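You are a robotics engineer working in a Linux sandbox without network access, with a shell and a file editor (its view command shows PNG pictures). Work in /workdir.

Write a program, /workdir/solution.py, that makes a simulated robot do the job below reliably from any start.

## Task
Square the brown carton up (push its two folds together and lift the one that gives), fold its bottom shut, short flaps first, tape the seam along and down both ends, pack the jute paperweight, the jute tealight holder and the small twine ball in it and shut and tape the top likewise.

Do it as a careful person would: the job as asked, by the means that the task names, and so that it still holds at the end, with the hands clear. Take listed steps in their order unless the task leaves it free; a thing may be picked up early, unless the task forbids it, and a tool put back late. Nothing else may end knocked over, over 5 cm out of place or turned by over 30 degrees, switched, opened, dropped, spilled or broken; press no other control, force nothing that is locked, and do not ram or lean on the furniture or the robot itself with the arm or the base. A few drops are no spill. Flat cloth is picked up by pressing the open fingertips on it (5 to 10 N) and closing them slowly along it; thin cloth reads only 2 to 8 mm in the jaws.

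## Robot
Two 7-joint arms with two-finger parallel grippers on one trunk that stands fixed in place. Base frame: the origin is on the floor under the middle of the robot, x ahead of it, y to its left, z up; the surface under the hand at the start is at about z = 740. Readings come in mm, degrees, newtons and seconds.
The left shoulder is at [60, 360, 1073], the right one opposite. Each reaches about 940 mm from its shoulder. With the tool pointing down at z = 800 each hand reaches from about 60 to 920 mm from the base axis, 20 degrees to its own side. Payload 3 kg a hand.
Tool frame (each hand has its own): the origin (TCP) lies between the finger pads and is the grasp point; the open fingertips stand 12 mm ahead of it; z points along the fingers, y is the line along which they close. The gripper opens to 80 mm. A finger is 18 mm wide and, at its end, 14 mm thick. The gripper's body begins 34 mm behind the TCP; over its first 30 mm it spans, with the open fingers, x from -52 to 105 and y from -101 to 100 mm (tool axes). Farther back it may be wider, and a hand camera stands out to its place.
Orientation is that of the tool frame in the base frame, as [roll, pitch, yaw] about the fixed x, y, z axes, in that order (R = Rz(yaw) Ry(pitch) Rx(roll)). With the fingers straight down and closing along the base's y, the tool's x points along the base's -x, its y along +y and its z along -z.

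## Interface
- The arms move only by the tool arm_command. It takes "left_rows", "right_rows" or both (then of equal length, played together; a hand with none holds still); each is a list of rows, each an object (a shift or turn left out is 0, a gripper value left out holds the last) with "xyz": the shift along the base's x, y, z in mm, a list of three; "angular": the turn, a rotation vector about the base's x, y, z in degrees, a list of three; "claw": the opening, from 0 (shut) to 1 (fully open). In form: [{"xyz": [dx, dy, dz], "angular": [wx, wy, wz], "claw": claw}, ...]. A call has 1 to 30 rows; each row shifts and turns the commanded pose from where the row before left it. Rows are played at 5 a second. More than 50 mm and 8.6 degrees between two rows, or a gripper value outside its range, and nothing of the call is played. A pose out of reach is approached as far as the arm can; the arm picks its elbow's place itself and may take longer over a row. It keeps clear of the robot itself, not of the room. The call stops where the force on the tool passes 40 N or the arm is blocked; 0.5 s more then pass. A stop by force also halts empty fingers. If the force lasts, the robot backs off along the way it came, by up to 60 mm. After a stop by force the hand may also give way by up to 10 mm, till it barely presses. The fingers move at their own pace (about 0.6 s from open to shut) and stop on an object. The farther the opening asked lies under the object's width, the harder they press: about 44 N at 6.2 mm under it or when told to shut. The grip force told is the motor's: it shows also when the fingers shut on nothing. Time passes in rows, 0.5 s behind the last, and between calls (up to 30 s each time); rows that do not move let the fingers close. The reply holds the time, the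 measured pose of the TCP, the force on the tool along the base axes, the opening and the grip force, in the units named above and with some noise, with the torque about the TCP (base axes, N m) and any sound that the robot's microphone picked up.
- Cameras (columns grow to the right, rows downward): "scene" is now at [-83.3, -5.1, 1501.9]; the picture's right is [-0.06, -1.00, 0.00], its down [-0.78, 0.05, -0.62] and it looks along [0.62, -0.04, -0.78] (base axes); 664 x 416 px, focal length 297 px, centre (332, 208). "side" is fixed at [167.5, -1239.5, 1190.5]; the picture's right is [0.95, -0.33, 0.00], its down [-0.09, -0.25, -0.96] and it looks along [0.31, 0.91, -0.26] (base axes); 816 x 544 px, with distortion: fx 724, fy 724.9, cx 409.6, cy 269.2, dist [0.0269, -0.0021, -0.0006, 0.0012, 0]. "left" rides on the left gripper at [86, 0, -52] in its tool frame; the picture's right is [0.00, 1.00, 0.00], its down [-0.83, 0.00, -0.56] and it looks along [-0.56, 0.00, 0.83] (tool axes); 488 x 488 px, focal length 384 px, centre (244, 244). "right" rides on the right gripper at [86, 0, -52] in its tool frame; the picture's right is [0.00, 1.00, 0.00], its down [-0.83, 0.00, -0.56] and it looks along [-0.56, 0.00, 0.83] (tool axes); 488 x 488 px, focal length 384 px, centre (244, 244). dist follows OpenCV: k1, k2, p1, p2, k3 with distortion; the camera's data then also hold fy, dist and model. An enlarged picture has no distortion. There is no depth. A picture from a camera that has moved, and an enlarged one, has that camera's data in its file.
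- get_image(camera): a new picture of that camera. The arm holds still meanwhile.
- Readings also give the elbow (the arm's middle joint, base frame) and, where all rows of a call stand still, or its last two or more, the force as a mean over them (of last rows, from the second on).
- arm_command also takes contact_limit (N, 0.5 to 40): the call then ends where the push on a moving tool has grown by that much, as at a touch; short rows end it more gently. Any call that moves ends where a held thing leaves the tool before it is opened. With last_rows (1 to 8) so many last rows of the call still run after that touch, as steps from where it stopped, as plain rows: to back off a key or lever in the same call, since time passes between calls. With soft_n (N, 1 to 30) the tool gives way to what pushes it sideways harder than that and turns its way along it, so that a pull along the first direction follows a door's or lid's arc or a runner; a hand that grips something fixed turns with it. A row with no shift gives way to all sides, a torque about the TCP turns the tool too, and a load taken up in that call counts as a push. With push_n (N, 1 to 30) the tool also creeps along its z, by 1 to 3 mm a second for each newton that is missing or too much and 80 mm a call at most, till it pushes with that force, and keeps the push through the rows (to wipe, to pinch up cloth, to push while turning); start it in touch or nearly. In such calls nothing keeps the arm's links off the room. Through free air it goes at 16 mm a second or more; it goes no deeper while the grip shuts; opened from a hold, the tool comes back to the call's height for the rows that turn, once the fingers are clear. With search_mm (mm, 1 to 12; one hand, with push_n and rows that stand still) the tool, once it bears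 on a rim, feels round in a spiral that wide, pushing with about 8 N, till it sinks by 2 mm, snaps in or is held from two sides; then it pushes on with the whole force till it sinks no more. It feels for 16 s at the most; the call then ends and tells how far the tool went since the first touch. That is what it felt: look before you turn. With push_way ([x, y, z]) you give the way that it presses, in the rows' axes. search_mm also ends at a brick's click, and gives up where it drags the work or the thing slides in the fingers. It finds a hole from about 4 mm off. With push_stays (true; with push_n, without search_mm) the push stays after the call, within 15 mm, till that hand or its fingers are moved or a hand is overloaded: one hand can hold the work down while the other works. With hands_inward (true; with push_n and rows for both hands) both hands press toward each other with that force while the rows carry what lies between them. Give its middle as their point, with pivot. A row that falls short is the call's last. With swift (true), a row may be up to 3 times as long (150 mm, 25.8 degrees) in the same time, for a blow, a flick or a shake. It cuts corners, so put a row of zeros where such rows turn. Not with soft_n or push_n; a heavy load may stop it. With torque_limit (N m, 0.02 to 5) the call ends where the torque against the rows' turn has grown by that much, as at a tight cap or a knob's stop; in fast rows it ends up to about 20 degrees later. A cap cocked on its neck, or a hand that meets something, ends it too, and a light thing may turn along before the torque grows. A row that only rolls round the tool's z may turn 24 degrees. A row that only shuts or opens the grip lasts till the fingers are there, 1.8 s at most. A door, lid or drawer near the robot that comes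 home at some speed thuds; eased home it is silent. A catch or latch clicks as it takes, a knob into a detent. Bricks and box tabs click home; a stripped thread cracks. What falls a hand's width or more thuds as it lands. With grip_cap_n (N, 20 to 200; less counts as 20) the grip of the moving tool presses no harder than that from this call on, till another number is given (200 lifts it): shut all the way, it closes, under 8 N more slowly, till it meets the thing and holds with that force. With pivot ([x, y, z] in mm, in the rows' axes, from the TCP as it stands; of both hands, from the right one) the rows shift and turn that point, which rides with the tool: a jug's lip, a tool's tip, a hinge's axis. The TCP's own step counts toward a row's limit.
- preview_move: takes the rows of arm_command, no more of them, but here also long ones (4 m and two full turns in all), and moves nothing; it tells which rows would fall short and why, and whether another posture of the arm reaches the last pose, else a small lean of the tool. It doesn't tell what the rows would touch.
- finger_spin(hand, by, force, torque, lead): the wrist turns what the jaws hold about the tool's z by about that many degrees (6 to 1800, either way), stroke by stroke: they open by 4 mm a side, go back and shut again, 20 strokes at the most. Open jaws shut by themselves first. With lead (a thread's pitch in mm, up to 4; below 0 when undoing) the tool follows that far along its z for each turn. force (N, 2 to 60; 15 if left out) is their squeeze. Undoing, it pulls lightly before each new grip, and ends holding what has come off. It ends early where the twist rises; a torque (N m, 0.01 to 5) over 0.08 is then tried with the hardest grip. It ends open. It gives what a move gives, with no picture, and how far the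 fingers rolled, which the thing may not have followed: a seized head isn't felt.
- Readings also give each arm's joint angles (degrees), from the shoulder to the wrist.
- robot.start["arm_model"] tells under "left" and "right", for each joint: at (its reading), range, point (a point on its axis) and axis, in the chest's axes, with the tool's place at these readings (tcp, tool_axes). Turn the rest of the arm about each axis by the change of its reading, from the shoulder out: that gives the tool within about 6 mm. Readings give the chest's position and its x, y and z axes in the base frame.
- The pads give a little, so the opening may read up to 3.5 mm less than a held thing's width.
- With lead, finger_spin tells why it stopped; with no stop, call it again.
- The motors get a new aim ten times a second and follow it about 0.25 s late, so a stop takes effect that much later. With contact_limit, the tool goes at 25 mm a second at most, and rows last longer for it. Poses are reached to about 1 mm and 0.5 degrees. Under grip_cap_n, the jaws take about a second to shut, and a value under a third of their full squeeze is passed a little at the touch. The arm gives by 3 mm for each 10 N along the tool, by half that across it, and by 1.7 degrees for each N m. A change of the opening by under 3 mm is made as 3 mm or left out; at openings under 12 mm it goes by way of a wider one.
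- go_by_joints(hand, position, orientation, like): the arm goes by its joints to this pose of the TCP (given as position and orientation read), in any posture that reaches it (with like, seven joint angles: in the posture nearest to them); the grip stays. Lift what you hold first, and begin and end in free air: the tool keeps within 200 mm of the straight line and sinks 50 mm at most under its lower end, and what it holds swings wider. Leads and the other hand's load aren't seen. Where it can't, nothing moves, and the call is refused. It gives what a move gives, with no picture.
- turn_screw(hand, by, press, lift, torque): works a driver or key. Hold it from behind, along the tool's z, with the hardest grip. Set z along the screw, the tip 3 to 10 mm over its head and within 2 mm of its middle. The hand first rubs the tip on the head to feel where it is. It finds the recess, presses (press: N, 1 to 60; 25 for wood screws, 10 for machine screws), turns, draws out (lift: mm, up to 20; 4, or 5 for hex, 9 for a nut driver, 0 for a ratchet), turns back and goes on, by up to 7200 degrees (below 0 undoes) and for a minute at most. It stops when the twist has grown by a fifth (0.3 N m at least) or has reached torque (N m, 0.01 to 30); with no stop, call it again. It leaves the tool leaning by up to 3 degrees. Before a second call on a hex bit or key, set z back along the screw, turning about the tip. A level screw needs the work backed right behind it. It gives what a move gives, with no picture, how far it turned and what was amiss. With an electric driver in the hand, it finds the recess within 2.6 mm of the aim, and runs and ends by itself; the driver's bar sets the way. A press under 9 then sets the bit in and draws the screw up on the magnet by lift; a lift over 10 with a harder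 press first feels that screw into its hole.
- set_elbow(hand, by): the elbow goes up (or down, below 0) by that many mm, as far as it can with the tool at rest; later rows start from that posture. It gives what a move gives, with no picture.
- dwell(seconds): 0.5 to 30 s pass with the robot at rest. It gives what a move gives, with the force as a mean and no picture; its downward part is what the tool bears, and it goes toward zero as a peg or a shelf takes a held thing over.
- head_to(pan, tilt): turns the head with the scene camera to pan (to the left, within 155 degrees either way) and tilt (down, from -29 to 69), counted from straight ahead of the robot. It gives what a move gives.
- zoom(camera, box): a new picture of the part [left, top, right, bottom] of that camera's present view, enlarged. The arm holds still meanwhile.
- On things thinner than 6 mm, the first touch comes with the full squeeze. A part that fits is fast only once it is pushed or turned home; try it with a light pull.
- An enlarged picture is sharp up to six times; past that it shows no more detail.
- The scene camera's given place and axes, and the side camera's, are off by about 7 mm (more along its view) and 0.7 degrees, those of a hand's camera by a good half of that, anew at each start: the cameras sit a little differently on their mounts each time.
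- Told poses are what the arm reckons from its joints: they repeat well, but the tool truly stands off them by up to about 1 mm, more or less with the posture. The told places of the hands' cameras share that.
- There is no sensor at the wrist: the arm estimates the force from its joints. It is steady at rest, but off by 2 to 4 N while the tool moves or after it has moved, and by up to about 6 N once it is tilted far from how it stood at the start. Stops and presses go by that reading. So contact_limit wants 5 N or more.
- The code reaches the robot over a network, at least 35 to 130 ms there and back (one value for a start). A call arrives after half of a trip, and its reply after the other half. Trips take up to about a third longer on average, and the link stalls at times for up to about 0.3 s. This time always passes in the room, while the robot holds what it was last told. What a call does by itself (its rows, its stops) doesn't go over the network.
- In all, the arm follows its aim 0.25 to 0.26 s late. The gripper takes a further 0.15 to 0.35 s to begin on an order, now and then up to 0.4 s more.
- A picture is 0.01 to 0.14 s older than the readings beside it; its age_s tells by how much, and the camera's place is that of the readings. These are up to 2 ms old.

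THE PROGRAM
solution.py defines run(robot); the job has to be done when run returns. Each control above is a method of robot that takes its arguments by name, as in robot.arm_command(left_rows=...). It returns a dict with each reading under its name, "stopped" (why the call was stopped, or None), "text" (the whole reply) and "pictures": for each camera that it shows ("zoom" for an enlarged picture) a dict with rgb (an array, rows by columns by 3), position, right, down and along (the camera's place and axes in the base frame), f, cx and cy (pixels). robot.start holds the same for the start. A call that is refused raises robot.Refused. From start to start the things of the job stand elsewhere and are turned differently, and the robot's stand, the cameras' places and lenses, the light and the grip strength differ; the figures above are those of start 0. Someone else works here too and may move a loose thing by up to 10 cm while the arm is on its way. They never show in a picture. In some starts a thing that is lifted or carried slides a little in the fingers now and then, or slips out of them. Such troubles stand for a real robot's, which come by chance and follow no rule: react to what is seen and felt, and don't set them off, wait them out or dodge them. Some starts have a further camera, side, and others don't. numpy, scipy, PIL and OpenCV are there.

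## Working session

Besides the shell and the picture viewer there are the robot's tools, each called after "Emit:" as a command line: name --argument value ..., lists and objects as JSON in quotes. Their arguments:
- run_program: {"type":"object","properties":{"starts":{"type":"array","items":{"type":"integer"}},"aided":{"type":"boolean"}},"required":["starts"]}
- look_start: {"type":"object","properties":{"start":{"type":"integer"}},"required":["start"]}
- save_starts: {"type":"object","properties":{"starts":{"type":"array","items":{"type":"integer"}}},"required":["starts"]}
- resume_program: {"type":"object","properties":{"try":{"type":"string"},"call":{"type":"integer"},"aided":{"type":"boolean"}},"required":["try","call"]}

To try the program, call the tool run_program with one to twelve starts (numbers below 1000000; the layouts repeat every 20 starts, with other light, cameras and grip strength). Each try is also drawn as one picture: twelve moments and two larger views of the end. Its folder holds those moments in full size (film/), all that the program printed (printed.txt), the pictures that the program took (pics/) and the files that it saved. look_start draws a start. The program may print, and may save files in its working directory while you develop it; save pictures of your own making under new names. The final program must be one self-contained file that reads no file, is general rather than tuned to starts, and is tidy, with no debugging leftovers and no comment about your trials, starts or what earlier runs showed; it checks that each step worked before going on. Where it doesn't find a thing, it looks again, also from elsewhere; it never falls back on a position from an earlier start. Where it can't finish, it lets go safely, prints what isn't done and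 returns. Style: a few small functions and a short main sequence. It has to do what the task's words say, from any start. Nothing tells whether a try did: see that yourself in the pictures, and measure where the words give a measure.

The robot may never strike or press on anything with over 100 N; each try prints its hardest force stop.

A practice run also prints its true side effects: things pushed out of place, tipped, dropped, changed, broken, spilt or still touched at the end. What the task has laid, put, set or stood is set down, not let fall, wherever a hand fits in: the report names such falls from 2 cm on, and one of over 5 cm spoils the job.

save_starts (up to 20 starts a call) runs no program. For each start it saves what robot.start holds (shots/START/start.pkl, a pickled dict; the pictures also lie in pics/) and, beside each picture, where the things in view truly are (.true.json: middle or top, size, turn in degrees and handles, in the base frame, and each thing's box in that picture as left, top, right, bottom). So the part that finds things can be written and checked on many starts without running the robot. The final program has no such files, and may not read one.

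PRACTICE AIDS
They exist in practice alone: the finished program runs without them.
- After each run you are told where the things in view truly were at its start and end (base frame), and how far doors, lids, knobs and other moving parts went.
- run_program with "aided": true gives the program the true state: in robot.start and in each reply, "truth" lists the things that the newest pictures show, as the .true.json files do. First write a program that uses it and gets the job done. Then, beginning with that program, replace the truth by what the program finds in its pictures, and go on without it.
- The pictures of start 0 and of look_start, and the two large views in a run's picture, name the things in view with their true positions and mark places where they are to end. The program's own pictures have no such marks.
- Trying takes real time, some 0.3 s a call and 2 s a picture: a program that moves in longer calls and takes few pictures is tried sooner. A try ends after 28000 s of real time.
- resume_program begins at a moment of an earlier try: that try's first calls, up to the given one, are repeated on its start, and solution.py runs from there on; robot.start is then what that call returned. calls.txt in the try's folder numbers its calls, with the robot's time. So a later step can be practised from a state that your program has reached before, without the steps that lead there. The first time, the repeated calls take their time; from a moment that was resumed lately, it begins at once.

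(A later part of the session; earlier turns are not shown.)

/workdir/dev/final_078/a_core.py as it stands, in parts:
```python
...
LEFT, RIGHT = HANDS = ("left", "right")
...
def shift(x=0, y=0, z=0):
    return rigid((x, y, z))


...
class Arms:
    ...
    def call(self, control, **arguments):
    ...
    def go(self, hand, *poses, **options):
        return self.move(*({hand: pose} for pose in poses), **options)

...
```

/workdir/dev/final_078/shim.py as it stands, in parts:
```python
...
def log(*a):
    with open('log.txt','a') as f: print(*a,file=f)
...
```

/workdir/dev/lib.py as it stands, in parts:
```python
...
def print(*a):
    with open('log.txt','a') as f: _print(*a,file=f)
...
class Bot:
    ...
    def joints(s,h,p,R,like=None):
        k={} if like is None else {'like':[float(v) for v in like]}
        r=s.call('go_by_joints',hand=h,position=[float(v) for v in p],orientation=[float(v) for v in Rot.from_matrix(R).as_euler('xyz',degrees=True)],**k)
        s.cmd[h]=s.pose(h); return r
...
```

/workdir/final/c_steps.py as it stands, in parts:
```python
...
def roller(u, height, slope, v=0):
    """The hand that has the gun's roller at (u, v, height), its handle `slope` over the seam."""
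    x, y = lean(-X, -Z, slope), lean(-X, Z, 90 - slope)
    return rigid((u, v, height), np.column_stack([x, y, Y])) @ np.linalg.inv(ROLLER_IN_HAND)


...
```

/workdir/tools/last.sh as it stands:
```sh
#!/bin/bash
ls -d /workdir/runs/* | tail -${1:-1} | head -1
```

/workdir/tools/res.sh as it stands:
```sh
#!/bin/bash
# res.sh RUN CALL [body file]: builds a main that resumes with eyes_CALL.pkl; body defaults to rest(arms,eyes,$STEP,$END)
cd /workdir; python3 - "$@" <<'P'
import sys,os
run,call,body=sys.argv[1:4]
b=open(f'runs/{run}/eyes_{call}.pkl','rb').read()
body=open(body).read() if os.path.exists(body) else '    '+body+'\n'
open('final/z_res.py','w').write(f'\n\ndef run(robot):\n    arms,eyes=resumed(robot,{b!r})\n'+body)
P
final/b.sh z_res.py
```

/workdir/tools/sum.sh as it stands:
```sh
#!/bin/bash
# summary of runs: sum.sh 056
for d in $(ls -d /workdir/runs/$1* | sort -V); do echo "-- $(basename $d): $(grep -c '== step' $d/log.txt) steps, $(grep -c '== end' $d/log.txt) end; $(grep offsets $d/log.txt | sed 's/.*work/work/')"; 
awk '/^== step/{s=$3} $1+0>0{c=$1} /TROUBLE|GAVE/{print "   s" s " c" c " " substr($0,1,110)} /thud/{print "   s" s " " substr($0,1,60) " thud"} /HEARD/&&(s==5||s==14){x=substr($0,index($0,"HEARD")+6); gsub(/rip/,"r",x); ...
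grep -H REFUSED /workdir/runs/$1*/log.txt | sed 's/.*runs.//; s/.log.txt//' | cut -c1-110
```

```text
truly, parts that move: brown carton back top flap turns from 90 (shut) to 0 (open) degrees: 0 at the start, -2.4 to 90.3 on the way, 90.3 at the end; brown carton front top flap turns from 90 (shut) to 0 (open) degrees: 0 at the start, -0.2 to 90.3 on the way, 90.2 at the end; brown carton back wall turns from 90 (shut) to 0 (open) degrees: 178 at the start, 55 to 178 on the way, 90.5 at the end; brown carton left top flap turns from 90 (shut) to 0 (open) degrees: 0 at the start, -1.4 to 123.9 on the way, 90 at the end; brown carton left wall turns from 90 (shut) to 0 (open) degrees: 2 at the start, 2 to 125 on the way, 89.5 at the end; brown carton back bottom flap turns from 90 (shut) to 0 (open) degrees: 0 at the start, 0 to 90.3 on the way, 90 at the end; brown carton right bottom flap turns from 90 (shut) to 0 (open) degrees: -0 at the start, -0 to 124.6 on the way, 89.7 at the end; brown carton front bottom flap turns from 90 (shut) to 0 (open) degrees: 0 at the start, -1.2 to 90.3 on the way, 90 at the end

start 94: the program ran to its end; ended at 1030 s after 553 calls; force stops 1, the hardest at 40 N; side effects: none; picture: runs/083_start94/film.png
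truly, at the start (base frame, mm): brown carton middle [520.0, -90.0, 742.0], turned -90.0 degrees; jute paperweight middle [578.0, 245.0, 765.0], turned 76.0 degrees; brown carton inside top [475.0, -90.0, 828.0], turned -90.0 degrees; jute tealight holder middle [675.0, 220.0, 769.0], turned 76.0 degrees; small twine ball middle [481.0, 270.0, 770.0], turned 76.0 degrees; brown carton left wall middle [520.0, -55.0, 749.0], turned to 2.0 degrees (shut 90.0, open 0.0); brown carton front bottom flap middle [426.0, -90.0, 742.0], turned to 0.0 degrees (shut 90.0, open 0.0); brown carton left bottom flap middle [430.0, -55.0, 749.0], turned to 0.0 degrees (shut 90.0, open 0.0); brown carton back wall middle [520.0, -260.0, 752.0], turned to 178.0 degrees (shut 90.0, open 0.0); brown carton left top flap middle [610.0, -55.0, 749.0], turned to 0.0 degrees (shut 90.0, open 0.0); brown carton front top flap middle [614.0, -90.0, 742.0], turned to 0.0 degrees (shut 90.0, open 0.0); brown carton back bottom flap middle [426.0, -260.0, 752.0], turned to 0.0 degrees (shut 90.0, open 0.0); brown carton back top flap middle [614.0, -260.0, 752.0], turned to 0.0 degrees (shut 90.0, open 0.0); project board middle [578.0, 245.0, 744.0], turned 76.0 degrees; carton leaflet middle [815.0, -145.0, 873.0], turned -90.0 degrees; red tape gun middle [550.0, -480.0, 769.0], turned 0.0 degrees
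truly, at the end (base frame, mm): brown carton middle [487.0, -190.0, 792.0], turned -89.0 degrees; jute paperweight middle [420.0, -99.0, 764.0], turned -178.0 degrees; brown carton inside top [401.0, -191.0, 748.0], turned -89.0 degrees; jute tealight holder middle [428.0, -264.0, 767.0], turned 89.0 degrees; small twine ball middle [420.0, -184.0, 764.0], turned 89.0 degrees; red tape gun middle [549.0, -481.0, 769.0], turned 1.0 degrees; brown carton right top flap middle [400.0, -272.0, 839.0], turned to 90.0 degrees (shut 90.0, open 0.0); brown carton right wall middle [402.0, -315.0, 792.0], turned to 88.3 degrees (shut 90.0, open 0.0); brown carton front top flap middle [444.0, -190.0, 843.0], turned to 90.2 degrees (shut 90.0, open 0.0); brown carton back top flap middle [357.0, -196.0, 843.0], turned to 90.3 degrees (shut 90.0, open 0.0); brown carton back wall middle [314.0, -196.0, 792.0], turned to 91.7 degrees (shut 90.0, open 0.0); brown carton front bottom flap middle [444.0, -190.0, 742.0], turned to 90.0 degrees (shut 90.0, open 0.0); brown carton left top flap middle [401.0, -114.0, 839.0], turned to 90.0 degrees (shut 90.0, open 0.0); brown carton back bottom flap middle [357.0, -196.0, 742.0], turned to 90.0 degrees (shut 90.0, open 0.0)
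truly, parts that move: brown carton left wall turns from 90 (shut) to 0 (open) degrees: 2 at the start, 2 to 125 on the way, 88.3 at the end; brown carton front bottom flap turns from 90 (shut) to 0 (open) degrees: 0 at the start, -1.7 to 90.3 on the way, 90 at the end; brown carton left bottom flap turns from 90 (shut) to 0 (open) degrees: 0 at the start, -3.8 to 120.8 on the way, 89.7 at the end; brown carton back wall turns from 90 (shut) to 0 (open) degrees: 178 at the start, 55 to 178 on the way, 91.7 at the end; brown carton left top flap turns from 90 (shut) to 0 (open) degrees: 0 at the start, -0.9 to 124.8 on the way, 90 at the end; brown carton front top flap turns from 90 (shut) to 0 (open) degrees: 0 at the start, -0.3 to 90.3 on the way, 90.2 at the end; brown carton back bottom flap turns from 90 (shut) to 0 (open) degrees: 0 at the start, -1.2 to 90.3 on the way, 90 at the end; brown carton back top flap turns from 90 (shut) to 0 (open) degrees: 0 at the start, -3.1 to 90.3 on the way, 90.3 at the end

start 95: the program ran to its end; ended at 1044 s after 563 calls; force stops 0; side effects: none; picture: runs/083_start95/film.png
truly, at the start (base frame, mm): brown carton middle [420.0, -140.0, 742.0], turned -90.0 degrees; jute paperweight middle [489.0, 153.0, 765.0], turned 97.0 degrees; brown carton inside top [375.0, -140.0, 828.0], turned -90.0 degrees; jute tealight holder middle [588.0, 166.0, 769.0], turned 97.0 degrees; small twine ball middle [390.0, 141.0, 770.0], turned 97.0 degrees; carton leaflet middle [715.0, -195.0, 873.0], turned -90.0 degrees; brown carton back top flap middle [514.0, -310.0, 752.0], turned to 0.0 degrees (shut 90.0, open 0.0); project board middle [489.0, 153.0, 744.0], turned 97.0 degrees; brown carton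 back wall middle [420.0, -310.0, 752.0], turned to 178.0 degrees (shut 90.0, open 0.0); brown carton front top flap middle [514.0, -140.0, 742.0], turned to 0.0 degrees (shut 90.0, open 0.0); brown carton left top flap middle [510.0, -105.0, 749.0], turned to 0.0 degrees (shut 90.0, open 0.0); red tape gun middle [450.0, -529.0, 769.0], turned 0.0 degrees; brown carton left wall middle [420.0, -105.0, 749.0], turned to 2.0 degrees (shut 90.0, open 0.0); brown carton back bottom flap middle [326.0, -310.0, 752.0], turned to 0.0 degrees (shut 90.0, open 0.0); brown carton left bottom flap middle [330.0, -105.0, 749.0], turned to 0.0 degrees (shut 90.0, open 0.0); brown carton front bottom flap middle [326.0, -140.0, 742.0], turned to 0.0 degrees (shut 90.0, open 0.0)
truly, at the end (base frame, mm): brown carton middle [475.0, -204.0, 792.0], turned -91.0 degrees; jute paperweight middle [408.0, -111.0, 764.0], turned -180.0 degrees; brown carton inside top [388.0, -202.0, 748.0], turned -91.0 degrees; jute tealight holder middle [411.0, -275.0, 767.0], turned 115.0 degrees; small twine ball middle [408.0, -196.0, 764.0], turned 122.0 degrees; red tape gun middle [449.0, -531.0, 769.0], turned 0.0 degrees; brown carton right top flap middle [385.0, -283.0, 839.0], turned to 90.0 degrees (shut 90.0, open 0.0); brown carton right wall middle [385.0, -326.0, 792.0], turned to 88.2 degrees (shut 90.0, open 0.0); brown carton back top flap middle [345.0, -206.0, 843.0], turned to 90.3 degrees (shut 90.0, open 0.0); brown carton front top flap middle [432.0, -203.0, 843.0], turned to 90.2 degrees (shut 90.0, open 0.0); lining kit tray middle [560.0, 708.0, 758.0], turned -90.0 degrees; brown carton back wall middle [301.0, -205.0, 792.0], turned to 91.8 degrees (shut 90.0, open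 0.0); brown carton back bottom flap middle [345.0, -206.0, 742.0], turned to 90.0 degrees (shut 90.0, open 0.0); brown carton front bottom flap middle [432.0, -203.0, 742.0], turned to 90.0 degrees (shut 90.0, open 0.0); brown carton left top flap middle [391.0, -126.0, 839.0], turned to 90.0 degrees (shut 90.0, open 0.0)
truly, parts that move: brown carton back top flap turns from 90 (shut) to 0 (open) degrees: 0 at the start, -1.9 to 90.3 on the way, 90.3 at the end; brown carton back wall turns from 90 (shut) to 0 (open) degrees: 178 at the start, 49.7 to 178 on the way, 91.8 at the end; brown carton front top flap turns from 90 (shut) to 0 (open) degrees: 0 at the start, -0.2 to 90.3 on the way, 90.2 at the end; brown carton left top flap turns from 90 (shut) to 0 (open) degrees: 0 at the start, -1.4 to 124.2 on the way, 90 at the end; brown carton left wall turns from 90 (shut) to 0 (open) degrees: 2 at the start, 2 to 130.3 on the way, 88.2 at the end; brown carton back bottom flap turns from 90 (shut) to 0 (open) degrees: 0 at the start, -0.1 to 90.3 on the way, 90 at the end; brown carton left bottom flap turns from 90 (shut) to 0 (open) degrees: 0 at the start, -3.5 to 123.7 on the way, 89.7 at the end; brown carton front bottom flap turns from 90 (shut) to 0 (open) degrees: 0 at the start, -1.2 to 90.3 on the way, 90 at the end
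Trouble: the jute tealight holder was missed.
```

```bash
cd /workdir; tools/sum.sh 083
```

```text
-- 083_start80: 16 steps, 1 end; work [ 385. -170.] flat [ 455.  -236.5]
   g25.8 <6.6> r <19.3> r r <7.9> rrrr r <12.0> r S <6.3> r <17.1> r r <8.3> rrrr r <11.0> r S
    min53 min57 min59
-- 083_start81: 16 steps, 1 end; work [ 385. -170.] flat [ 390.  -164.1]
   g21.4 <6.8> r <18.8> r r <7.8> rrrr r <8.8> r S <7.2> r <18.2> r r <9.3> rrrrr r <11.6> r S
    min52 min50 min56
-- 083_start82: 16 steps, 1 end; work [ 385.  -156.6] flat [ 375.  -115.1]
   s10 c361 TROUBLE the hand met something beside the jute tealight holder
   s14 c510 TROUBLE the right hand fell short
   g29.1 <5.8> r <20.4> r r <7.9> rrrr r <5.8> r S <6.7> <6.5> r <20.5> r r <7.1> rrrrrr r <7.2> r S
    min60 min52 min60
-- 083_start83: 16 steps, 1 end; work [ 385. -170.] flat [ 415.  -321.9]
   s12 c393 TROUBLE the small twine ball was missed
   g32.7 <5.9> r <19.2> r r <7.9> rrrrrr r <6.5> r S <6.8> r <18.5> r r <9.1> rrrrrr r <11.1> r S
    min40 min56 min52
-- 083_start84: 16 steps, 1 end; work [ 454.  -202.4] flat [ 459.  -272.9]
   g26.5 <9.5> r <24.3> r r <7.7> rrrrrr r <7.3> r S <6.9> r <17.2> r r <8.4> rrrr r <9.7> r S
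    min41 min62 min59
-- 083_start85: 16 steps, 1 end; work [ 582.4 -163.4] flat [ 565.4 -292.9]
   g43.5 <6.3> r <14.6> r r <9.4> rrrrr r <11.6> r S <6.5> r <13.9> r r <9.1> rrrrrr r <14.1> r S
    min41 min60 min64
-- 083_start88: 16 steps, 1 end; work [ 585.9 -150. ] flat [ 568.9 -289.5]
   g26.1 <5.8> r <19.0> r r <7.2> rrrrrr r <12.4> r S <6.9> r <15.9> r r <6.0> rrrr r <14.0> r SrSr S
    min45 min59 min61
-- 083_start89: 16 steps, 1 end; work [ 501.7 -203.5] flat [ 467.1 -242.3]
   s12 419 pack:1027 arm L[574 -119 988] F[1 1 1] w26.0 | rw=88 pap thud
   s12 c419 TROUBLE the arm was stopped (stopped in row 16 (left hand): the held thing left the tool; the commanded pose i
   g41.5 <9.3> r <18.7> r r <9.1> rrrrrr r <9.7> r S <7.0> r <13.1> r r <7.6> rrrrrr r <9.5> r S
    min41 min54 min58
-- 083_start90: 16 steps, 1 end; work [ 542.4 -150. ] flat [ 519.7 -294.3]
   g38.6 <5.8> r <18.2> r r <7.5> rrrrr r <8.8> r r S <6.1> r <13.1> r r <7.4> rrrrrr r <12.9> r S
    min47 min57 min53
-- 083_start91: 16 steps, 1 end; work [ 385. -170.] flat [ 415.  -184.5]
   g33.9 <7.1> r <13.9> r r <8.2> rrrrr r <11.3> r S <7.8> r <14.4> r r <9.2> rrrrr r <13.1> r S
    min49 min55 min60
-- 083_start94: 16 steps, 1 end; work [ 403.8 -172.3] flat [ 455.  -171.4]
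   g27.8 <9.2> r <19.2> r r <8.4> rrrrr r <10.7> r S <6.4> r <15.4> r r <8.2> rrrrrr r <10.8> r S
    min48 min61 min58
-- 083_start95: 16 steps, 1 end; work [ 385. -179.] flat [ 390.  -215.9]
   s10 c367 TROUBLE the jute tealight holder was missed
   g36.5 <6.7> r <16.4> r r <7.3> rrrrrr r <7.7> r S <6.7> r <13.5> r r <7.9> rrrrr r <10.0> r S
    min48 min51 min58
083_start82:541 REFUSED go_by_joints left [ 290. -137. 1019.] (it found no way there; nothing moved)
083_start89:299 REFUSED go_by_joints left [ 350.  600. 1080.] (it found no way there; nothing moved)
083_start90:326 REFUSED go_by_joints left [ 350.  600. 1080.] (it found no way there; nothing moved)
```

```bash
cd /workdir; ls runs | tail -13 | tr '\n' ' '; echo; tools/lg.sh 470 548 runs/083_start82 | grep -v "fit tape" | cut -c1-170; cat tools/lg.sh
```

```text
082_start65 083_start80 083_start81 083_start82 083_start83 083_start84 083_start85 083_start88 083_start89 083_start90 083_start91 083_start94 083_start95 
   fit folded carton 0.60 [ 382. -179.  845.  -89.   51.] err [-0.9  1.   1.1 -0.3  0.1]
481 grasp_gun:805 R[437 -421 873] F[0 1 1] w43.9 | btf=51 Ftf=50 rw=88 pap[407 -86 764] tea[409 -251 767] twi[405 -172 764] C[470 -176 792] y-89
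482 grasp_gun:806 R[438 -421 777] F[0 1 0] w43.9 
483 grasp_gun:807 R[438 -421 774] F[0 0 0] w43.9 
484 grasp_gun:808 R[438 -422 774] F[-4 1 11] w22.0 
486 hold_shut:871 L[350 600 1080] F[-1 -2 2] w79.6 
488 hold_shut:872 L[290 -140 1020] F[-3 -2 0] w79.6 
489 hold_shut:873 L[290 -140 889] F[-3 0 3] w79.6 
491 hold_shut:875 L[300 -140 825] F[0 0 9] w79.9 | btf=86 Ftf=50 rw=88 pap[407 -86 764] tea[409 -251 767] twi[405 -172 764] C[470 -176 792] y-89
492 hold_shut:876 L[300 -140 823] F[-1 -1 12] w79.9 | Ftf=50 rw=88 pap[407 -86 764] tea[409 -251 767] twi[405 -172 764] C[470 -176 792] y-89
493 hold_shut:876 L[301 -140 822] F[2 -2 15] w79.9 
494 hold_shut:876 L[300 -140 822] F[1 0 18] w79.9 
   pressed 6.7 g 1.3 T [11  9 26]
495 tape:960 R[437 -421 855] F[0 1 -6] w22.0 
497 put_gun_back:917 R[437 -421 1123] F[0 1 -5] w22.0 | Ftf=50 pap[407 -86 764] tea[409 -251 767] twi[404 -172 764] C[470 -176 792] y-89
498 put_gun_back:918 R[390 -489 1131] F[-1 0 -3] w22.0 | Ftf=50 pap[407 -86 763] tea[409 -251 767] twi[404 -172 764] C[470 -176 792] y-89
499 put_gun_back:919 R[436 -419 797] F[0 2 -5] w22.0 | Ftf=50 rw=88 pap[407 -86 764] tea[409 -251 767] twi[404 -172 764] C[470 -176 792] y-89
500 put_gun_back:920 R[437 -419 773] F[-1 0 -5] w22.0 | Ftf=50 rw=88 pap[407 -86 763] tea[409 -251 767] twi[404 -172 764] C[470 -176 792] y-89
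501 put_gun_back:921 R[437 -419 772] F[0 0 -2] w43.9 | Ftf=50 rw=88 pap[407 -86 764] tea[409 -251 767] twi[404 -172 764] C[470 -176 792] y-89
502 put_gun_back:922 R[436 -419 866] F[-1 -1 -2] w43.9 
503 put_gun_back:923 R[437 -418 1072] F[0 1 -1] w43.9 
505 put_gun_back:923 R[350 -600 1079] F[-2 0 0] w43.9 | Ftf=50 rw=88 pap[407 -86 763] tea[409 -251 767] twi[404 -172 764] C[470 -176 792] y-89
507 tape:966 L[259 -119 993] F[0 -1 0] w79.6 | btf=53 Ftf=50 rw=88 pap[407 -85 764] tea[409 -251 767] twi[404 -172 764] C[470 -176 792] y-89
508 tape:967 L[260 -119 1080] F[0 -3 0] w79.6 
510 tape:967 L[350 600 1080] F[0 -2 -1] w79.6 | rw=88 pap[407 -85 764] tea[409 -251 767] twi[404 -172 764] C[470 -176 792] y-89
TROUBLE the right hand fell short
512 let_go:1076 R[349 -601 1080] F[0 1 0] w60.1 
513 let_go:1077 R[350 -601 1111] F[-1 1 -1] w60.1 
514 let_go:1079 R[350 -601 1110] F[-1 1 -1] w60.1 
516 let_go:1079 R[350 -600 1080] F[0 1 0] w60.1 
518 let_go:1076 L[350 600 1080] F[0 -2 -2] w79.6 
519 let_go:1077 L[350 600 1111] F[-1 -3 -2] w79.6 
520 let_go:1079 L[350 600 1110] F[-1 -3 -2] w79.6 
522 let_go:1079 L[349 600 1081] F[-2 -2 0] w79.6 
   fit folded carton 0.59 [ 382. -177.  845.  -89.   51.] err [ -0.9   3.1   1.2  -0.3 -19.2]
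535 grasp_gun:805 R[437 -418 873] F[-1 0 0] w43.9 | btf=53 Ftf=50 rw=88 pap[407 -85 764] tea[409 -251 767] twi[404 -172 764] C[470 -176 792] y-89
536 grasp_gun:806 R[437 -418 778] F[0 1 0] w43.9 
537 grasp_gun:807 R[438 -418 773] F[0 0 0] w43.9 
538 grasp_gun:808 R[437 -418 773] F[-1 0 0] w22.0 
540 hold_shut:871 L[350 600 1080] F[1 0 0] w79.6 
541 REFUSED go_by_joints left [ 290. -137. 1019.] (it found no way there; nothing moved)
542 hold_shut:872 L[450 232 1080] F[0 -3 0] w79.6 
544 hold_shut:872 L[290 -137 1020] F[-1 -2 2] w79.6 
545 hold_shut:873 L[290 -138 889] F[-1 -3 2] w79.6 
547 hold_shut:875 L[300 -137 825] F[0 0 8] w79.9 | btf=87 Ftf=50 rw=88 pap[407 -85 764] tea[409 -251 767] twi[404 -172 764] C[470 -176 792] y-89
548 hold_shut:876 L[301 -137 822] F[-1 0 10] w79.9 | Ftf=50 rw=88 pap[407 -85 764] tea[409 -251 767] twi[404 -172 764] C[470 -176 792] y-89
#!/bin/bash
# compact log of the newest run: lg.sh [from] [to] [dir]
d=${3:-$(/workdir/tools/last.sh)}
awk -v a=${1:-0} -v b=${2:-9999} '{ if ($1+0>0) n=$1+0; if (n>=a && n<=b) print }' $d/log.txt | grep -v "^[0-9]* [a-z_:0-9]* \(dwe\|get\|go_\)\|^[0-9]* look" | sed -e 's/ arm / /' -e 's/ rw=\(89\|90\|91\)//' -e 's/ t90//' | awk -F'|' '{ if (NF>1 && $2==p) print $1; else print; if (NF>1) p=$2 }' | cut -c1-190
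```

```bash
cd /workdir && tools/lg.sh 352 364 runs/083_start82 | cut -c1-190; echo; tools/lg.sh 412 428 runs/083_start89 | cut -c1-190; for s in 85 90 91 94; do grep -H STOP runs/083_start$s/log.txt | cut -c1-230; done
```

```text
   fit open carton 0.54 [ 385. -160.  845.  -91.   90.] err [-0.1 -2.4  1.4  0.1  2.2]
   fit jute tealight holder 0.79 [399. 221. 754. -10.   0.] err [-2.2  2.2  5.   0.   0. ]
   fit jute tealight holder 0.82 [398. 220. 754. -10.   0.] err [-2.8  0.8  5.   0.   0. ]
360 pack:1022 L[398 220 907] F[0 0 0] w79.9 | pap[410 -71 764] C[472 -156 792] y-91
361 pack:1023 L[398 221 802] F[0 -2 1] w79.9 | pap[410 -71 764] C[472 -156 792] y-91 STOP stopped in row 9 (left hand): the force on the tool changed by as much as was asked; the c
TROUBLE the hand met something beside the jute tealight holder
363 let_go:1076 R[350 -600 1080] F[0 -1 -1] w79.9 | pap[410 -71 764] C[472 -156 792] y-91
364 let_go:1077 R[350 -600 1111] F[1 0 0] w79.9 

   fit small twine ball 0.53 [730. 210. 744. -16.   0.] err [ 3.4  1.1 -5.   0.   0. ]
   fit small twine ball 0.51 [727. 210. 744. -16.   0.] err [ 0.   0.9 -5.   0.   0. ]
416 pack:1022 L[727 210 908] F[0 0 1] w79.9 | rw=88 pap[526 -129 764] tea[529 -289 767] C[591 -220 792] y-90
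417 pack:1023 L[728 210 778] F[0 0 1] w79.9 
418 pack:1024 L[728 210 777] F[0 0 1] w45.4 
419 pack:1027 L[574 -119 988] F[1 1 1] w26.0 | rw=88 pap[526 -129 764] tea[529 -289 767] C[591 -220 792] y-90 HEARD thud STOP stopped in row 16 (left hand): the held thing left the tool; the
TROUBLE the was stopped (stopped in row 16 (left hand): the held thing left the tool; the commanded pose is now the measured one)
421 let_go:1076 R[351 -600 1080] F[1 0 -1] w79.9 | rw=88 pap[526 -129 764] tea[529 -289 767] C[591 -220 792] y-90
422 let_go:1077 R[350 -600 1110] F[0 0 0] w79.9 
423 let_go:1079 R[350 -600 1110] F[-1 0 0] w79.9 
425 let_go:1079 R[350 -600 1079] F[1 -1 0] w79.9 
427 let_go:1076 L[574 -119 988] F[-1 2 0] w16.0 
428 let_go:1077 L[577 -119 1018] F[0 1 -1] w16.0 
runs/083_start85/log.txt:91 follow_folds:613 arm L[570 -109 772] F[-1 3 -1] w64.0 R[573 -510 847] F[-2 0 0] w64.0 | rw=40 C[573 -240 754] y-90 t5 STOP stopped in row 7 (right hand): the force on the tool passed its limit at 40 N (
runs/083_start90/log.txt:406 pack:1024 arm L[642 162 777] F[-3 2 3] w52.8 | C[631 -148 792] y-91 t90 STOP stopped in row 1 (left hand): the force on the tool passed its limit at 40 N (the readings
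runs/083_start91/log.txt:91 follow_folds:613 arm L[427 -6 775] F[2 3 -1] w64.2 R[416 -404 847] F[0 -3 -1] w63.8 | C[424 -136 758] y-92 t4 STOP stopped in row 8 (right hand): the force on the tool passed its limit at 40 N (the read
runs/083_start94/log.txt:91 follow_folds:613 arm L[466 8 777] F[1 2 -1] w64.0 R[457 -387 848] F[1 -1 -3] w64.0 | C[465 -123 757] y-91 t5 STOP stopped in row 8 (right hand): the force on the tool passed its limit at 40 N (the readi
runs/083_start94/log.txt:507 put_gun_back:919 arm R[504 -496 934] F[0 1 -1] w0.0 | rw=88 pap[420 -99 764] tea[428 -264 767] twi[420 -184 764] C[487 -190 792] y-89 t90 STOP stopped in row 15 (right hand): the held thing left the to
```

```bash
cd /workdir && grep -E "^(47[5-9]|48[0-5]|49[4-8]|53[5-8]|55[0-3]) " runs/083_start82/joints.txt | sed 's/\] \[/] R[/' | cut -c1-120; grep -n "" runs/083_start82/calls.txt | sed -n '497,499p' | cut -c1-200; tools/lg.sh 400 410 runs/083_start90 | cut -c1-260;  tools/lg.sh 433 470 runs/083_start89 | cut -c1-170 | head -30
```

```text
475 [-13.1, -34.0, -24.1, 147.3, -14.5, 64.9, -27.2] R[-4.4, -26.0, -0.8, 116.8, -2.5, 111.0, -5.7]
476 [-13.1, -33.8, -24.1, 147.2, -14.4, 64.9, -27.2] R[-4.4, -25.8, -0.9, 116.7, -2.4, 111.1, -5.8]
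477 [-13.1, -33.8, -24.1, 147.2, -14.4, 64.9, -27.2] R[-4.4, -25.8, -0.9, 116.7, -2.4, 111.1, -5.8]
478 [-13.1, -33.9, -24.1, 147.3, -14.5, 64.9, -27.1] R[-4.0, -14.9, -0.9, 137.1, -2.2, 79.8, -3.8]
479 [-13.1, -33.9, -24.1, 147.3, -14.5, 64.9, -27.1] R[-4.1, -15.0, -0.9, 137.2, -2.3, 79.7, -3.6]
480 [-13.1, -33.9, -24.1, 147.3, -14.5, 64.9, -27.1] R[-4.1, -15.0, -0.9, 137.2, -2.3, 79.7, -3.6]
481 [-13.1, -33.9, -24.1, 147.3, -14.5, 64.9, -27.1] R[34.0, -5.1, -41.4, 170.1, 13.2, -6.0, -18.1]
482 [-13.1, -33.9, -24.1, 147.3, -14.5, 64.9, -27.2] R[137.4, -27.3, -143.2, 163.1, 28.0, -28.5, -36.1]
483 [-13.1, -33.9, -24.1, 147.3, -14.4, 64.9, -27.2] R[137.6, -28.4, -143.6, 162.8, 27.9, -29.3, -36.4]
484 [-13.1, -33.9, -24.1, 147.3, -14.5, 64.9, -27.2] R[137.7, -28.3, -143.6, 162.8, 28.1, -29.3, -36.5]
485 [-13.1, -33.9, -24.1, 147.3, -14.4, 64.9, -27.2] R[137.7, -28.3, -143.6, 162.8, 28.0, -29.2, -36.5]
494 [58.2, 25.5, 12.5, 129.9, -104.4, 42.6, -124.6] R[137.9, -28.4, -143.8, 162.7, 28.3, -29.0, -36.6]
495 [58.2, 25.5, 12.5, 129.9, -104.3, 42.7, -124.6] R[96.6, -3.7, -104.1, 169.5, 11.5, -9.8, -16.8]
496 [58.2, 25.5, 12.5, 129.9, -104.3, 42.7, -124.6] R[98.6, -4.1, -106.1, 169.8, 12.1, -10.9, -17.5]
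497 [58.2, 25.5, 12.5, 129.9, -104.3, 42.7, -124.5] R[120.2, 57.8, -139.2, 151.9, 47.2, 65.6, -42.4]
498 [58.2, 25.5, 12.5, 129.9, -104.4, 42.6, -124.5] R[108.5, -21.0, -117.6, 104.1, -12.4, 139.3, -19.5]
535 [-13.0, -33.9, -24.1, 147.4, -14.7, 64.7, -27.0] R[7.3, -4.0, -16.0, 170.6, 2.3, -6.3, -5.0]
536 [-13.0, -33.9, -24.1, 147.4, -14.7, 64.7, -27.0] R[14.8, 25.5, -29.6, 163.2, -29.3, -28.9, 24.4]
537 [-13.0, -33.9, -24.1, 147.4, -14.7, 64.7, -27.0] R[14.7, 26.7, -29.3, 162.8, -29.0, -29.7, 24.6]
538 [-13.0, -33.9, -24.1, 147.4, -14.7, 64.7, -27.0] R[14.7, 26.6, -29.3, 162.8, -29.0, -29.5, 24.6]
550 [49.3, 26.3, 21.5, 130.7, -106.6, 45.8, -124.9] R[-12.3, -16.7, 6.7, 170.5, 12.9, 7.3, -12.0]
551 [49.3, 26.4, 21.4, 130.6, -106.6, 45.8, -124.9] R[17.4, 27.4, 17.1, 99.4, 31.4, 113.0, 28.5]
552 [49.3, 26.4, 21.4, 130.6, -106.6, 45.8, -124.9] R[17.3, 30.1, 16.5, 101.4, 29.7, 109.7, 25.4]
553 [49.3, 26.4, 21.4, 130.6, -106.6, 45.8, -124.9] R[17.3, 30.1, 16.5, 101.4, 29.7, 109.7, 25.4]
497:497 940.1 s arm_command
498:498 943.5 s arm_command
499:499 948.9 s arm_command
   fit open carton 0.62 [ 545. -150.  842.  -91.   90.] err [ 0.8 -0.7 -1.   0.4  2.2]
   fit jute paperweight 0.73 [642. 161. 754.   9.   0.] err [-2.4  0.4  5.   0.2  0. ]
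404 pack:1022 L[642 161 907] F[-1 0 0] w80.1 | C[631 -148 792] y-91
405 pack:1023 L[642 162 777] F[-2 2 0] w80.1 
406 pack:1024 L[642 162 777] F[-3 2 3] w52.8 | C[631 -148 792] y-91 STOP stopped in row 1 (left hand): the force on the tool passed its limit at 40 N (the readings
407 pack:1024 L[642 162 777] F[-2 2 2] w52.1 | C[631 -148 792] y-91
408 pack:1027 L[567 -150 988] F[0 1 -2] w52.1 | rw=88 C[631 -148 792] y-91
410 pack:1029 L[565 -130 784] F[0 2 -1] w52.1 | rw=88 pap[567 -130 772] C[631 -148 792] y-91
   fit open carton 0.61 [ 503. -223.  846.  -89.   90.] err [-0.7 -0.1  2.8  0.8  2.2]
   fit small twine ball 0.11 [598.  -9. 750. -43.   0.] err [ -6.  -14.1   5.    0.    0. ]
438 find:421 L[549 -119 1080] F[-1 1 -1] w79.9 | rw=88 pap[526 -129 764] tea[529 -289 767] C[591 -220 792] y-90
440 find:421 L[350 600 1080] F[0 2 -1] w79.9 
441 search:407 hea 
   fit small twine ball 0.74 [583.  17. 745. -43.   0.] err [-20.8  12.2   0.    0.    0. ]
   fit small twine ball 0.71 [603.   6. 740. -43.   0.] err [-1.   0.5 -5.   0.   0. ]
446 pack:1022 L[602 5 898] F[0 1 2] w79.9 | pap[526 -129 764] tea[529 -289 767] C[591 -220 792] y-90
447 pack:1023 L[603 5 768] F[-1 1 2] w79.9 
448 pack:1024 L[603 5 768] F[-1 0 2] w45.4 
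449 pack:1027 L[525 -223 988] F[0 1 0] w45.1 | rw=88 pap[526 -129 764] tea[529 -289 767] C[591 -220 792] y-90
451 pack:1029 L[525 -214 784] F[1 1 1] w45.1 | rw=88 pap[526 -129 764] tea[529 -289 767] twi[525 -214 777] C[591 -220 792] y-90
452 pack:1030 L[524 -214 781] F[0 1 1] w45.1 | rw=88 pap[526 -129 764] tea[529 -289 767] twi[524 -214 773] C[591 -220 792] y-90
453 pack:1030 L[524 -214 778] F[-1 2 1] w45.1 | rw=88 pap[526 -129 764] tea[529 -289 767] twi[524 -214 770] C[591 -220 792] y-90
454 pack:1030 L[524 -214 774] F[1 1 2] w45.1 | rw=88 pap[526 -129 764] tea[529 -289 767] twi[524 -214 767] C[591 -220 792] y-90
455 pack:1030 L[524 -214 772] F[-1 1 5] w45.1 | rw=88 pap[526 -129 764] tea[529 -289 767] twi[524 -214 765] C[591 -220 792] y-90
456 pack:1030 L[524 -214 772] F[-2 2 8] w45.1 | rw=88 pap[526 -129 764] tea[529 -289 767] twi[525 -214 765] C[591 -220 792] y-90
   pressed 14.8 g 22.5 T [-5 18 12]
457 pack:1037 L[524 -214 772] F[0 0 2] w62.2 | rw=88 pap[526 -129 764] tea[529 -294 767] twi[524 -214 765] C[591 -220 792] y-90
458 pack:1038 L[525 -223 1008] F[-1 2 0] w62.2 
== step 13 at call 458
   slant left 12 27
   fit open carton 0.62 [ 504. -224.  846.  -90.   90.] err [ 0.1 -0.2  2.5  0.3  2.2]
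462 fold_short_flaps:718 L[524 -26 1003] F[0 0 1] w79.9 R[527 -420 1001] F[0 0 0] w79.9 
463 fold_short_flaps:719 L[525 -31 915] F[-1 1 1] w79.9 R[527 -416 914] F[1 -1 0] w79.9 
464 fold_short_flaps:720 L[525 -105 826] F[1 -4 6] w79.9 R[528 -343 825] F[2 2 7] w79.9 | ltf=121 rtf=126 rw=88 pap[525 -128 764] tea[530 -293 767] twi[525 -213 765] C[59
466 fold_short_flaps:722 L[525 -110 898] F[0 2 -1] w79.9 R[526 -337 897] F[1 -1 -2] w79.9 | ltf=73 rtf=76 rw=88 pap[524 -128 764] tea[529 -293 767] twi[524 -213 765] C[59
467 fold_short_flaps:723 L[525 -56 1023] F[1 2 0] w79.9 R[527 -391 1021] F[1 0 2] w79.9 
   slant left 12 30
```

```bash
cd /workdir && cat > tools/jl.py <<'E'
import sys,glob,re,numpy as np,collections
lim=np.array([(-164,164),(-99,99),(-164,164),(6,174),(-164,164),(-33,179),(-209,119)])
hits=collections.defaultdict(list)
for d in sorted(glob.glob('/workdir/runs/'+sys.argv[1]+'*')):
    where={}
    for l in open(d+'/log.txt'):
        p=l.split()
        if p[0].isdigit() and len(p)>2: where[int(p[0])]=(p[1],p[2])
    for l in open(d+'/joints.txt'):
        n=int(l.split()[0]); J=[eval(x) for x in re.findall(r'\[.*?\]',l)]
        if where.get(n,('',''))[1] not in('arm','go_'): continue
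        for h,j in zip('LR',J):
            j=np.array(j); m=np.minimum(j-lim[:,0],lim[:,1]-j)
            for k in np.nonzero(m<float(sys.argv[2]))[0]: hits[(where[n][0],h,k+1)].append((d.split('start')[1],j[k]))
            if abs(j[0])>95: hits[(where[n][0],h,'flip')].append((d.split('start')[1],j[0]))
for k,v in sorted(hits.items(),key=str):
    s=collections.OrderedDict()
    for a,b in v: s[a]=max(s.get(a,0),b,key=abs)
    print(*k,' '.join(f'{a}:{b:.0f}' for a,b in s.items()))
E
python3 tools/jl.py 083 4 | cut -c1-150
```

```text
crack_open:601 R 4 82:172
crack_open:603 R 7 82:120
follow_folds:613 R 4 82:171
grasp_gun:805 R 4 82:171
grasp_gun:806 R flip 81:108 82:137
grasp_gun:806 R 7 91:120
grasp_gun:807 R flip 81:109 82:138
grasp_gun:807 R 6 82:-30
grasp_gun:807 R 7 91:118
grasp_gun:808 R flip 81:109 82:138
grasp_gun:808 R 6 82:-30
grasp_gun:808 R 7 91:118
hold_shut:871 R flip 81:109 82:138
hold_shut:871 R 6 82:-29
hold_shut:871 R 7 91:118
hold_shut:872 R flip 81:109 82:138
hold_shut:872 R 6 82:-29
hold_shut:872 R 7 91:117
hold_shut:873 R flip 81:109 82:138
hold_shut:873 R 6 82:-29
hold_shut:873 R 7 91:117
hold_shut:875 R flip 81:109 82:138
hold_shut:875 R 6 82:-29
hold_shut:875 R 7 91:117
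hold_shut:876 R flip 81:109 82:138
hold_shut:876 R 6 82:-29
hold_shut:876 R 7 91:117
put_gun_back:917 R flip 82:120
put_gun_back:918 R flip 82:108
put_gun_back:919 R flip 81:106 82:123 91:-97 95:100
put_gun_back:919 R 6 82:-31
put_gun_back:920 R flip 81:110 82:132 95:103
put_gun_back:920 R 6 82:-33
put_gun_back:921 R flip 81:111 82:133 95:103
put_gun_back:921 R 6 82:-32
put_gun_back:922 R flip 91:-114
put_gun_back:922 R 4 82:171
put_gun_back:923 R flip 82:123 91:-143
square_up:642 R 7 94:118
squeeze:597 R 4 82:171
squeeze:597 R 7 82:119
stand_up:655 L 4 82:172
tape:960 R flip 82:97 91:-130
tape:960 R 4 81:170 82:171
tape:967 L 7 89:-209
turn_over:992 R flip 84:96
turn_over:995 R flip 84:96
turn_over:996 R flip 80:101 81:101 82:101 83:102 84:118 91:101 94:104 95:100
turn_over:997 R flip 80:102 81:101 82:101 83:103 84:115 91:101 94:105 95:101
turn_over:998 R flip 80:114 81:114 82:113 83:115 84:117 91:115 94:114 95:112
turn_over:999 R flip 80:114 81:114 82:114 83:115 84:117 91:114 94:114 95:113
```

```bash
cd /workdir && grep "== step 14" runs/083_start82/log.txt; cat > /tmp/body.py <<'E'
    grip=arms.aim[RIGHT]
    try: arms.go(RIGHT,shift(z=150)@grip)
    except Trouble as t: print(t)
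    print(arms.readings['text'][:1200])
    print(arms.call('preview_move',right_rows=[{'xyz':[0,0,20]}]*4)['text'][:900])
E
tools/res.sh 083_start82 $(grep "== step 14" runs/083_start82/log.txt | awk '{print $NF}') /tmp/body.py
```

```text
== step 14 at call 468
```

Emit:
resume_program --try "083_start82" --call 494 --aided true

```text
start 82: the program ran to its end; ended at 938 s after 3 calls; force stops 0; side effects: carton back top is still touched; tape gun is still touched; picture: runs/084_start82/film.png
truly, at the start (base frame, mm): brown carton middle [409.0, -45.0, 742.0], turned -104.0 degrees; jute paperweight middle [471.0, 290.0, 765.0], turned -45.0 degrees; brown carton inside top [366.0, -34.0, 828.0], turned -104.0 degrees; jute tealight holder middle [401.0, 219.0, 769.0], turned -45.0 degrees; small twine ball middle [542.0, 361.0, 770.0], turned -45.0 degrees; carton leaflet middle [683.0, -95.0, 873.0], turned -89.0 degrees; brown carton left top flap middle [505.0, -33.0, 749.0], turned to 0.0 degrees (shut 90.0, open 0.0); brown carton front top flap middle [500.0, -68.0, 742.0], turned to 0.0 degrees (shut 90.0, open 0.0); project board middle [471.0, 290.0, 744.0], turned -45.0 degrees; brown carton back top flap middle [459.0, -232.0, 752.0], turned to 0.0 degrees (shut 90.0, open 0.0); brown carton left wall middle [418.0, -11.0, 749.0], turned to 2.0 degrees (shut 90.0, open 0.0); brown carton back wall middle [368.0, -210.0, 752.0], turned to 178.0 degrees (shut 90.0, open 0.0); brown carton left bottom flap middle [331.0, 11.0, 749.0], turned to 0.0 degrees (shut 90.0, open 0.0); brown carton front bottom flap middle [318.0, -22.0, 742.0], turned to 0.0 degrees (shut 90.0, open 0.0); red tape gun middle [478.0, -407.0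, 769.0], turned -7.0 degrees; brown carton back bottom flap middle [277.0, -187.0, 752.0], turned to 0.0 degrees (shut 90.0, open 0.0)
truly, at the end (base frame, mm): brown carton middle [470.0, -171.0, 792.0], turned -89.0 degrees; jute paperweight middle [404.0, -86.0, 763.0], turned 2.0 degrees; brown carton inside top [383.0, -173.0, 748.0], turned -89.0 degrees; jute tealight holder middle [414.0, -256.0, 767.0], turned -17.0 degrees; small twine ball middle [407.0, -174.0, 764.0], turned -33.0 degrees; brown carton back wall middle [296.0, -179.0, 792.0], turned to 91.8 degrees (shut 90.0, open 0.0); brown carton back top flap middle [340.0, -179.0, 843.0], turned to 90.3 degrees (shut 90.0, open 0.0); red tape gun middle [479.0, -406.0, 851.0], turned -3.0 degrees; brown carton left top flap middle [383.0, -97.0, 839.0], turned to 90.0 degrees (shut 90.0, open 0.0); brown carton back bottom flap middle [340.0, -179.0, 742.0], turned to 90.0 degrees (shut 90.0, open 0.0); brown carton left bottom flap middle [383.0, -97.0, 745.0], turned to 89.7 degrees (shut 90.0, open 0.0); brown carton left wall middle [381.0, -53.0, 792.0], turned to 88.2 degrees (shut 90.0, open 0.0); brown carton right top flap middle [383.0, -254.0, 839.0], turned to 90.0 degrees (shut 90.0, open 0.0); brown carton front top flap middle [437.0, -172.0, 871.0], turned to 50.0 degrees (shut 90.0, open 0.0); brown carton front bottom flap middle [427.0, -172.0, 742.0], turned to 90.0 degrees (shut 90.0, open 0.0); carton leaflet middle [683.0, -95.0, 873.0], turned -89.0 degrees
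truly, parts that move: brown carton left top flap turns from 90 (shut) to 0 (open) degrees: 0 at the start, -1.3 to 124.3 on the way, 90 at the end; brown carton front top flap turns from 90 (shut) to 0 (open) degrees: 0 at the start, -0.6 to 85.6 on the way, 50 at the end; brown carton back top flap turns from 90 (shut) to 0 (open) degrees: 0 at the start, -1.6 to 90.3 on the way, 90.3 at the end; brown carton left wall turns from 90 (shut) to 0 (open) degrees: 2 at the start, 2 to 128.9 on the way, 88.2 at the end; brown carton back wall turns from 90 (shut) to 0 (open) degrees: 178 at the start, 51.1 to 178 on the way, 91.8 at the end; brown carton left bottom flap turns from 90 (shut) to 0 (open) degrees: 0 at the start, -3.9 to 125.5 on the way, 89.7 at the end; brown carton front bottom flap turns from 90 (shut) to 0 (open) degrees: 0 at the start, -0.9 to 90.3 on the way, 90 at the end; brown carton back bottom flap turns from 90 (shut) to 0 (open) degrees: 0 at the start, -0.1 to 90.3 on the way, 90 at the end
the right hand fell short
t: 937.5
left_position: [300.9, -139.9, 822.0]
left_orientation: [-130.9, -0.2, -106.9]
left_force: [0.3, -0.6, 16.8]
left_wrist_torque: [0.22, -0.14, 0.53]
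left_gripper_width: 79.9
left_gripper_force: 0.2
left_joint angles: [57.5, 25.6, 13.1, 129.9, -104.2, 42.9, -124.7]
left_elbow: [156.0, 174.2, 1323.0]
right_position: [437.0, -421.1, 855.3]
right_orientation: [-179.8, 19.7, 177.2]
right_force: [0.4, 0.8, -5.4]
right_wrist_torque: [-0.06, 0.28, -0.21]
right_gripper_width: 22.0
right_gripper_force: 29.0
right_joint angles: [98.0, -4.4, -104.4, 169.5, 16.0, -10.6, -20.6]
right_elbow: [145.1, -393.0, 1387.0]
right hand out of reach, approached as far as the arm can: row 3 (row 3: the arm can't take that pose from this posture; short by 31.0 mm and 0.0 degrees)
right joints allow a turn about the tool's z of: [200.0, -220.0]
chest position: [-0.1, -0.0, 1072.8]
chest axes: [[1.0, 0.0, 0.0001], [0.0, 1.0, 0.0], [-0.0001, 0.0, 1.0]]
head pan, tilt: [0.1, 52.0]
every row is in reach
```

```bash
cd /workdir && cat > /tmp/body.py <<'E'
    grip=arms.aim[RIGHT]; box=eyes.carton
    arms.go(RIGHT,shift(z=150)@grip,step=12); print(arms.readings['right_joint angles'])
    arms.go(RIGHT,*(box@roller(*s) for s in((230, 120, 60), (60, 85, 80, 10)))); print(arms.readings['right_joint angles'])
E
tools/res.sh 083_start82 468 /tmp/body.py
```

```text
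(no output)
```

Emit:
resume_program --try "083_start82" --call 494 --aided true

```text
start 82: the program crashed; ended at 938 s after 2 calls; force stops 0; side effects: carton back top is still touched; tape gun is still touched; picture: runs/085_start82/film.png
truly, at the start (base frame, mm): brown carton middle [409.0, -45.0, 742.0], turned -104.0 degrees; jute paperweight middle [471.0, 290.0, 765.0], turned -45.0 degrees; brown carton inside top [366.0, -34.0, 828.0], turned -104.0 degrees; jute tealight holder middle [401.0, 219.0, 769.0], turned -45.0 degrees; small twine ball middle [542.0, 361.0, 770.0], turned -45.0 degrees; carton leaflet middle [683.0, -95.0, 873.0], turned -89.0 degrees; brown carton left top flap middle [505.0, -33.0, 749.0], turned to 0.0 degrees (shut 90.0, open 0.0); brown carton front top flap middle [500.0, -68.0, 742.0], turned to 0.0 degrees (shut 90.0, open 0.0); project board middle [471.0, 290.0, 744.0], turned -45.0 degrees; brown carton back top flap middle [459.0, -232.0, 752.0], turned to 0.0 degrees (shut 90.0, open 0.0); brown carton left wall middle [418.0, -11.0, 749.0], turned to 2.0 degrees (shut 90.0, open 0.0); brown carton back wall middle [368.0, -210.0, 752.0], turned to 178.0 degrees (shut 90.0, open 0.0); brown carton left bottom flap middle [331.0, 11.0, 749.0], turned to 0.0 degrees (shut 90.0, open 0.0); brown carton front bottom flap middle [318.0, -22.0, 742.0], turned to 0.0 degrees (shut 90.0, open 0.0); red tape gun middle [478.0, -407.0, 769.0], turned -7.0 degrees; brown carton back bottom flap middle [277.0, -187.0, 752.0], turned to 0.0 degrees (shut 90.0, open 0.0)
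truly, at the end (base frame, mm): brown carton middle [470.0, -171.0, 792.0], turned -89.0 degrees; jute tealight holder middle [414.0, -256.0, 767.0], turned -17.0 degrees; brown carton back wall middle [296.0, -179.0, 792.0], turned to 91.8 degrees (shut 90.0, open 0.0); brown carton back top flap middle [340.0, -179.0, 843.0], turned to 90.3 degrees (shut 90.0, open 0.0); red tape gun middle [480.0, -406.0, 855.0], turned -3.0 degrees; brown carton left top flap middle [383.0, -97.0, 839.0], turned to 90.0 degrees (shut 90.0, open 0.0); brown carton back bottom flap middle [340.0, -179.0, 742.0], turned to 90.0 degrees (shut 90.0, open 0.0); brown carton left wall middle [381.0, -53.0, 792.0], turned to 88.2 degrees (shut 90.0, open 0.0); brown carton right top flap middle [383.0, -254.0, 839.0], turned to 90.0 degrees (shut 90.0, open 0.0); brown carton front top flap middle [437.0, -172.0, 871.0], turned to 50.0 degrees (shut 90.0, open 0.0); brown carton right wall middle [385.0, -297.0, 792.0], turned to 88.2 degrees (shut 90.0, open 0.0); brown carton front bottom flap middle [427.0, -172.0, 742.0], turned to 90.0 degrees (shut 90.0, open 0.0); carton leaflet middle [683.0, -95.0, 873.0], turned -89.0 degrees
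truly, parts that move: brown carton left top flap turns from 90 (shut) to 0 (open) degrees: 0 at the start, 0 to 90 on the way, 90 at the end; brown carton front top flap turns from 90 (shut) to 0 (open) degrees: 0 at the start, 0 to 50 on the way, 50 at the end; brown carton back top flap turns from 90 (shut) to 0 (open) degrees: 0 at the start, 0 to 90.3 on the way, 90.3 at the end; brown carton left wall turns from 90 (shut) to 0 (open) degrees: 2 at the start, 2 to 88.2 on the way, 88.2 at the end; brown carton back wall turns from 90 (shut) to 0 (open) degrees: 178 at the start, 91.8 to 178 on the way, 91.8 at the end; brown carton left bottom flap turns from 90 (shut) to 0 (open) degrees: 0 at the start, 0 to 0 on the way, 0 at the end; brown carton front bottom flap turns from 90 (shut) to 0 (open) degrees: 0 at the start, 0 to 90 on the way, 90 at the end; brown carton back bottom flap turns from 90 (shut) to 0 (open) degrees: 0 at the start, 0 to 90 on the way, 90 at the end
Traceback (most recent call last):
  File "solution.py", line 1171, in run
    arms.go(RIGHT,shift(z=150)@grip,step=12); print(arms.readings['right_joint angles'])
    ~~~~~~~^^^^^^^^^^^^^^^^^^^^^^^^^^^^^^^^^
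  File "solution.py", line 182, in go
    return self.move(*({hand: pose} for pose in poses), **options)
           ~~~~~~~~~^^^^^^^^^^^^^^^^^^^^^^^^^^^^^^^^^^^^^^^^^^^^^^
  File "solution.py", line 178, in move
    require(move < 15 and by < 8 or not exact, f"the {hand} hand fell short")
    ~~~~~~~^^^^^^^^^^^^^^^^^^^^^^^^^^^^^^^^^^^^^^^^^^^^^^^^^^^^^^^^^^^^^^^^^^
  File "solution.py", line 36, in require
    raise Trouble(complaint)
<run_path>.Trouble: the right hand fell short
```

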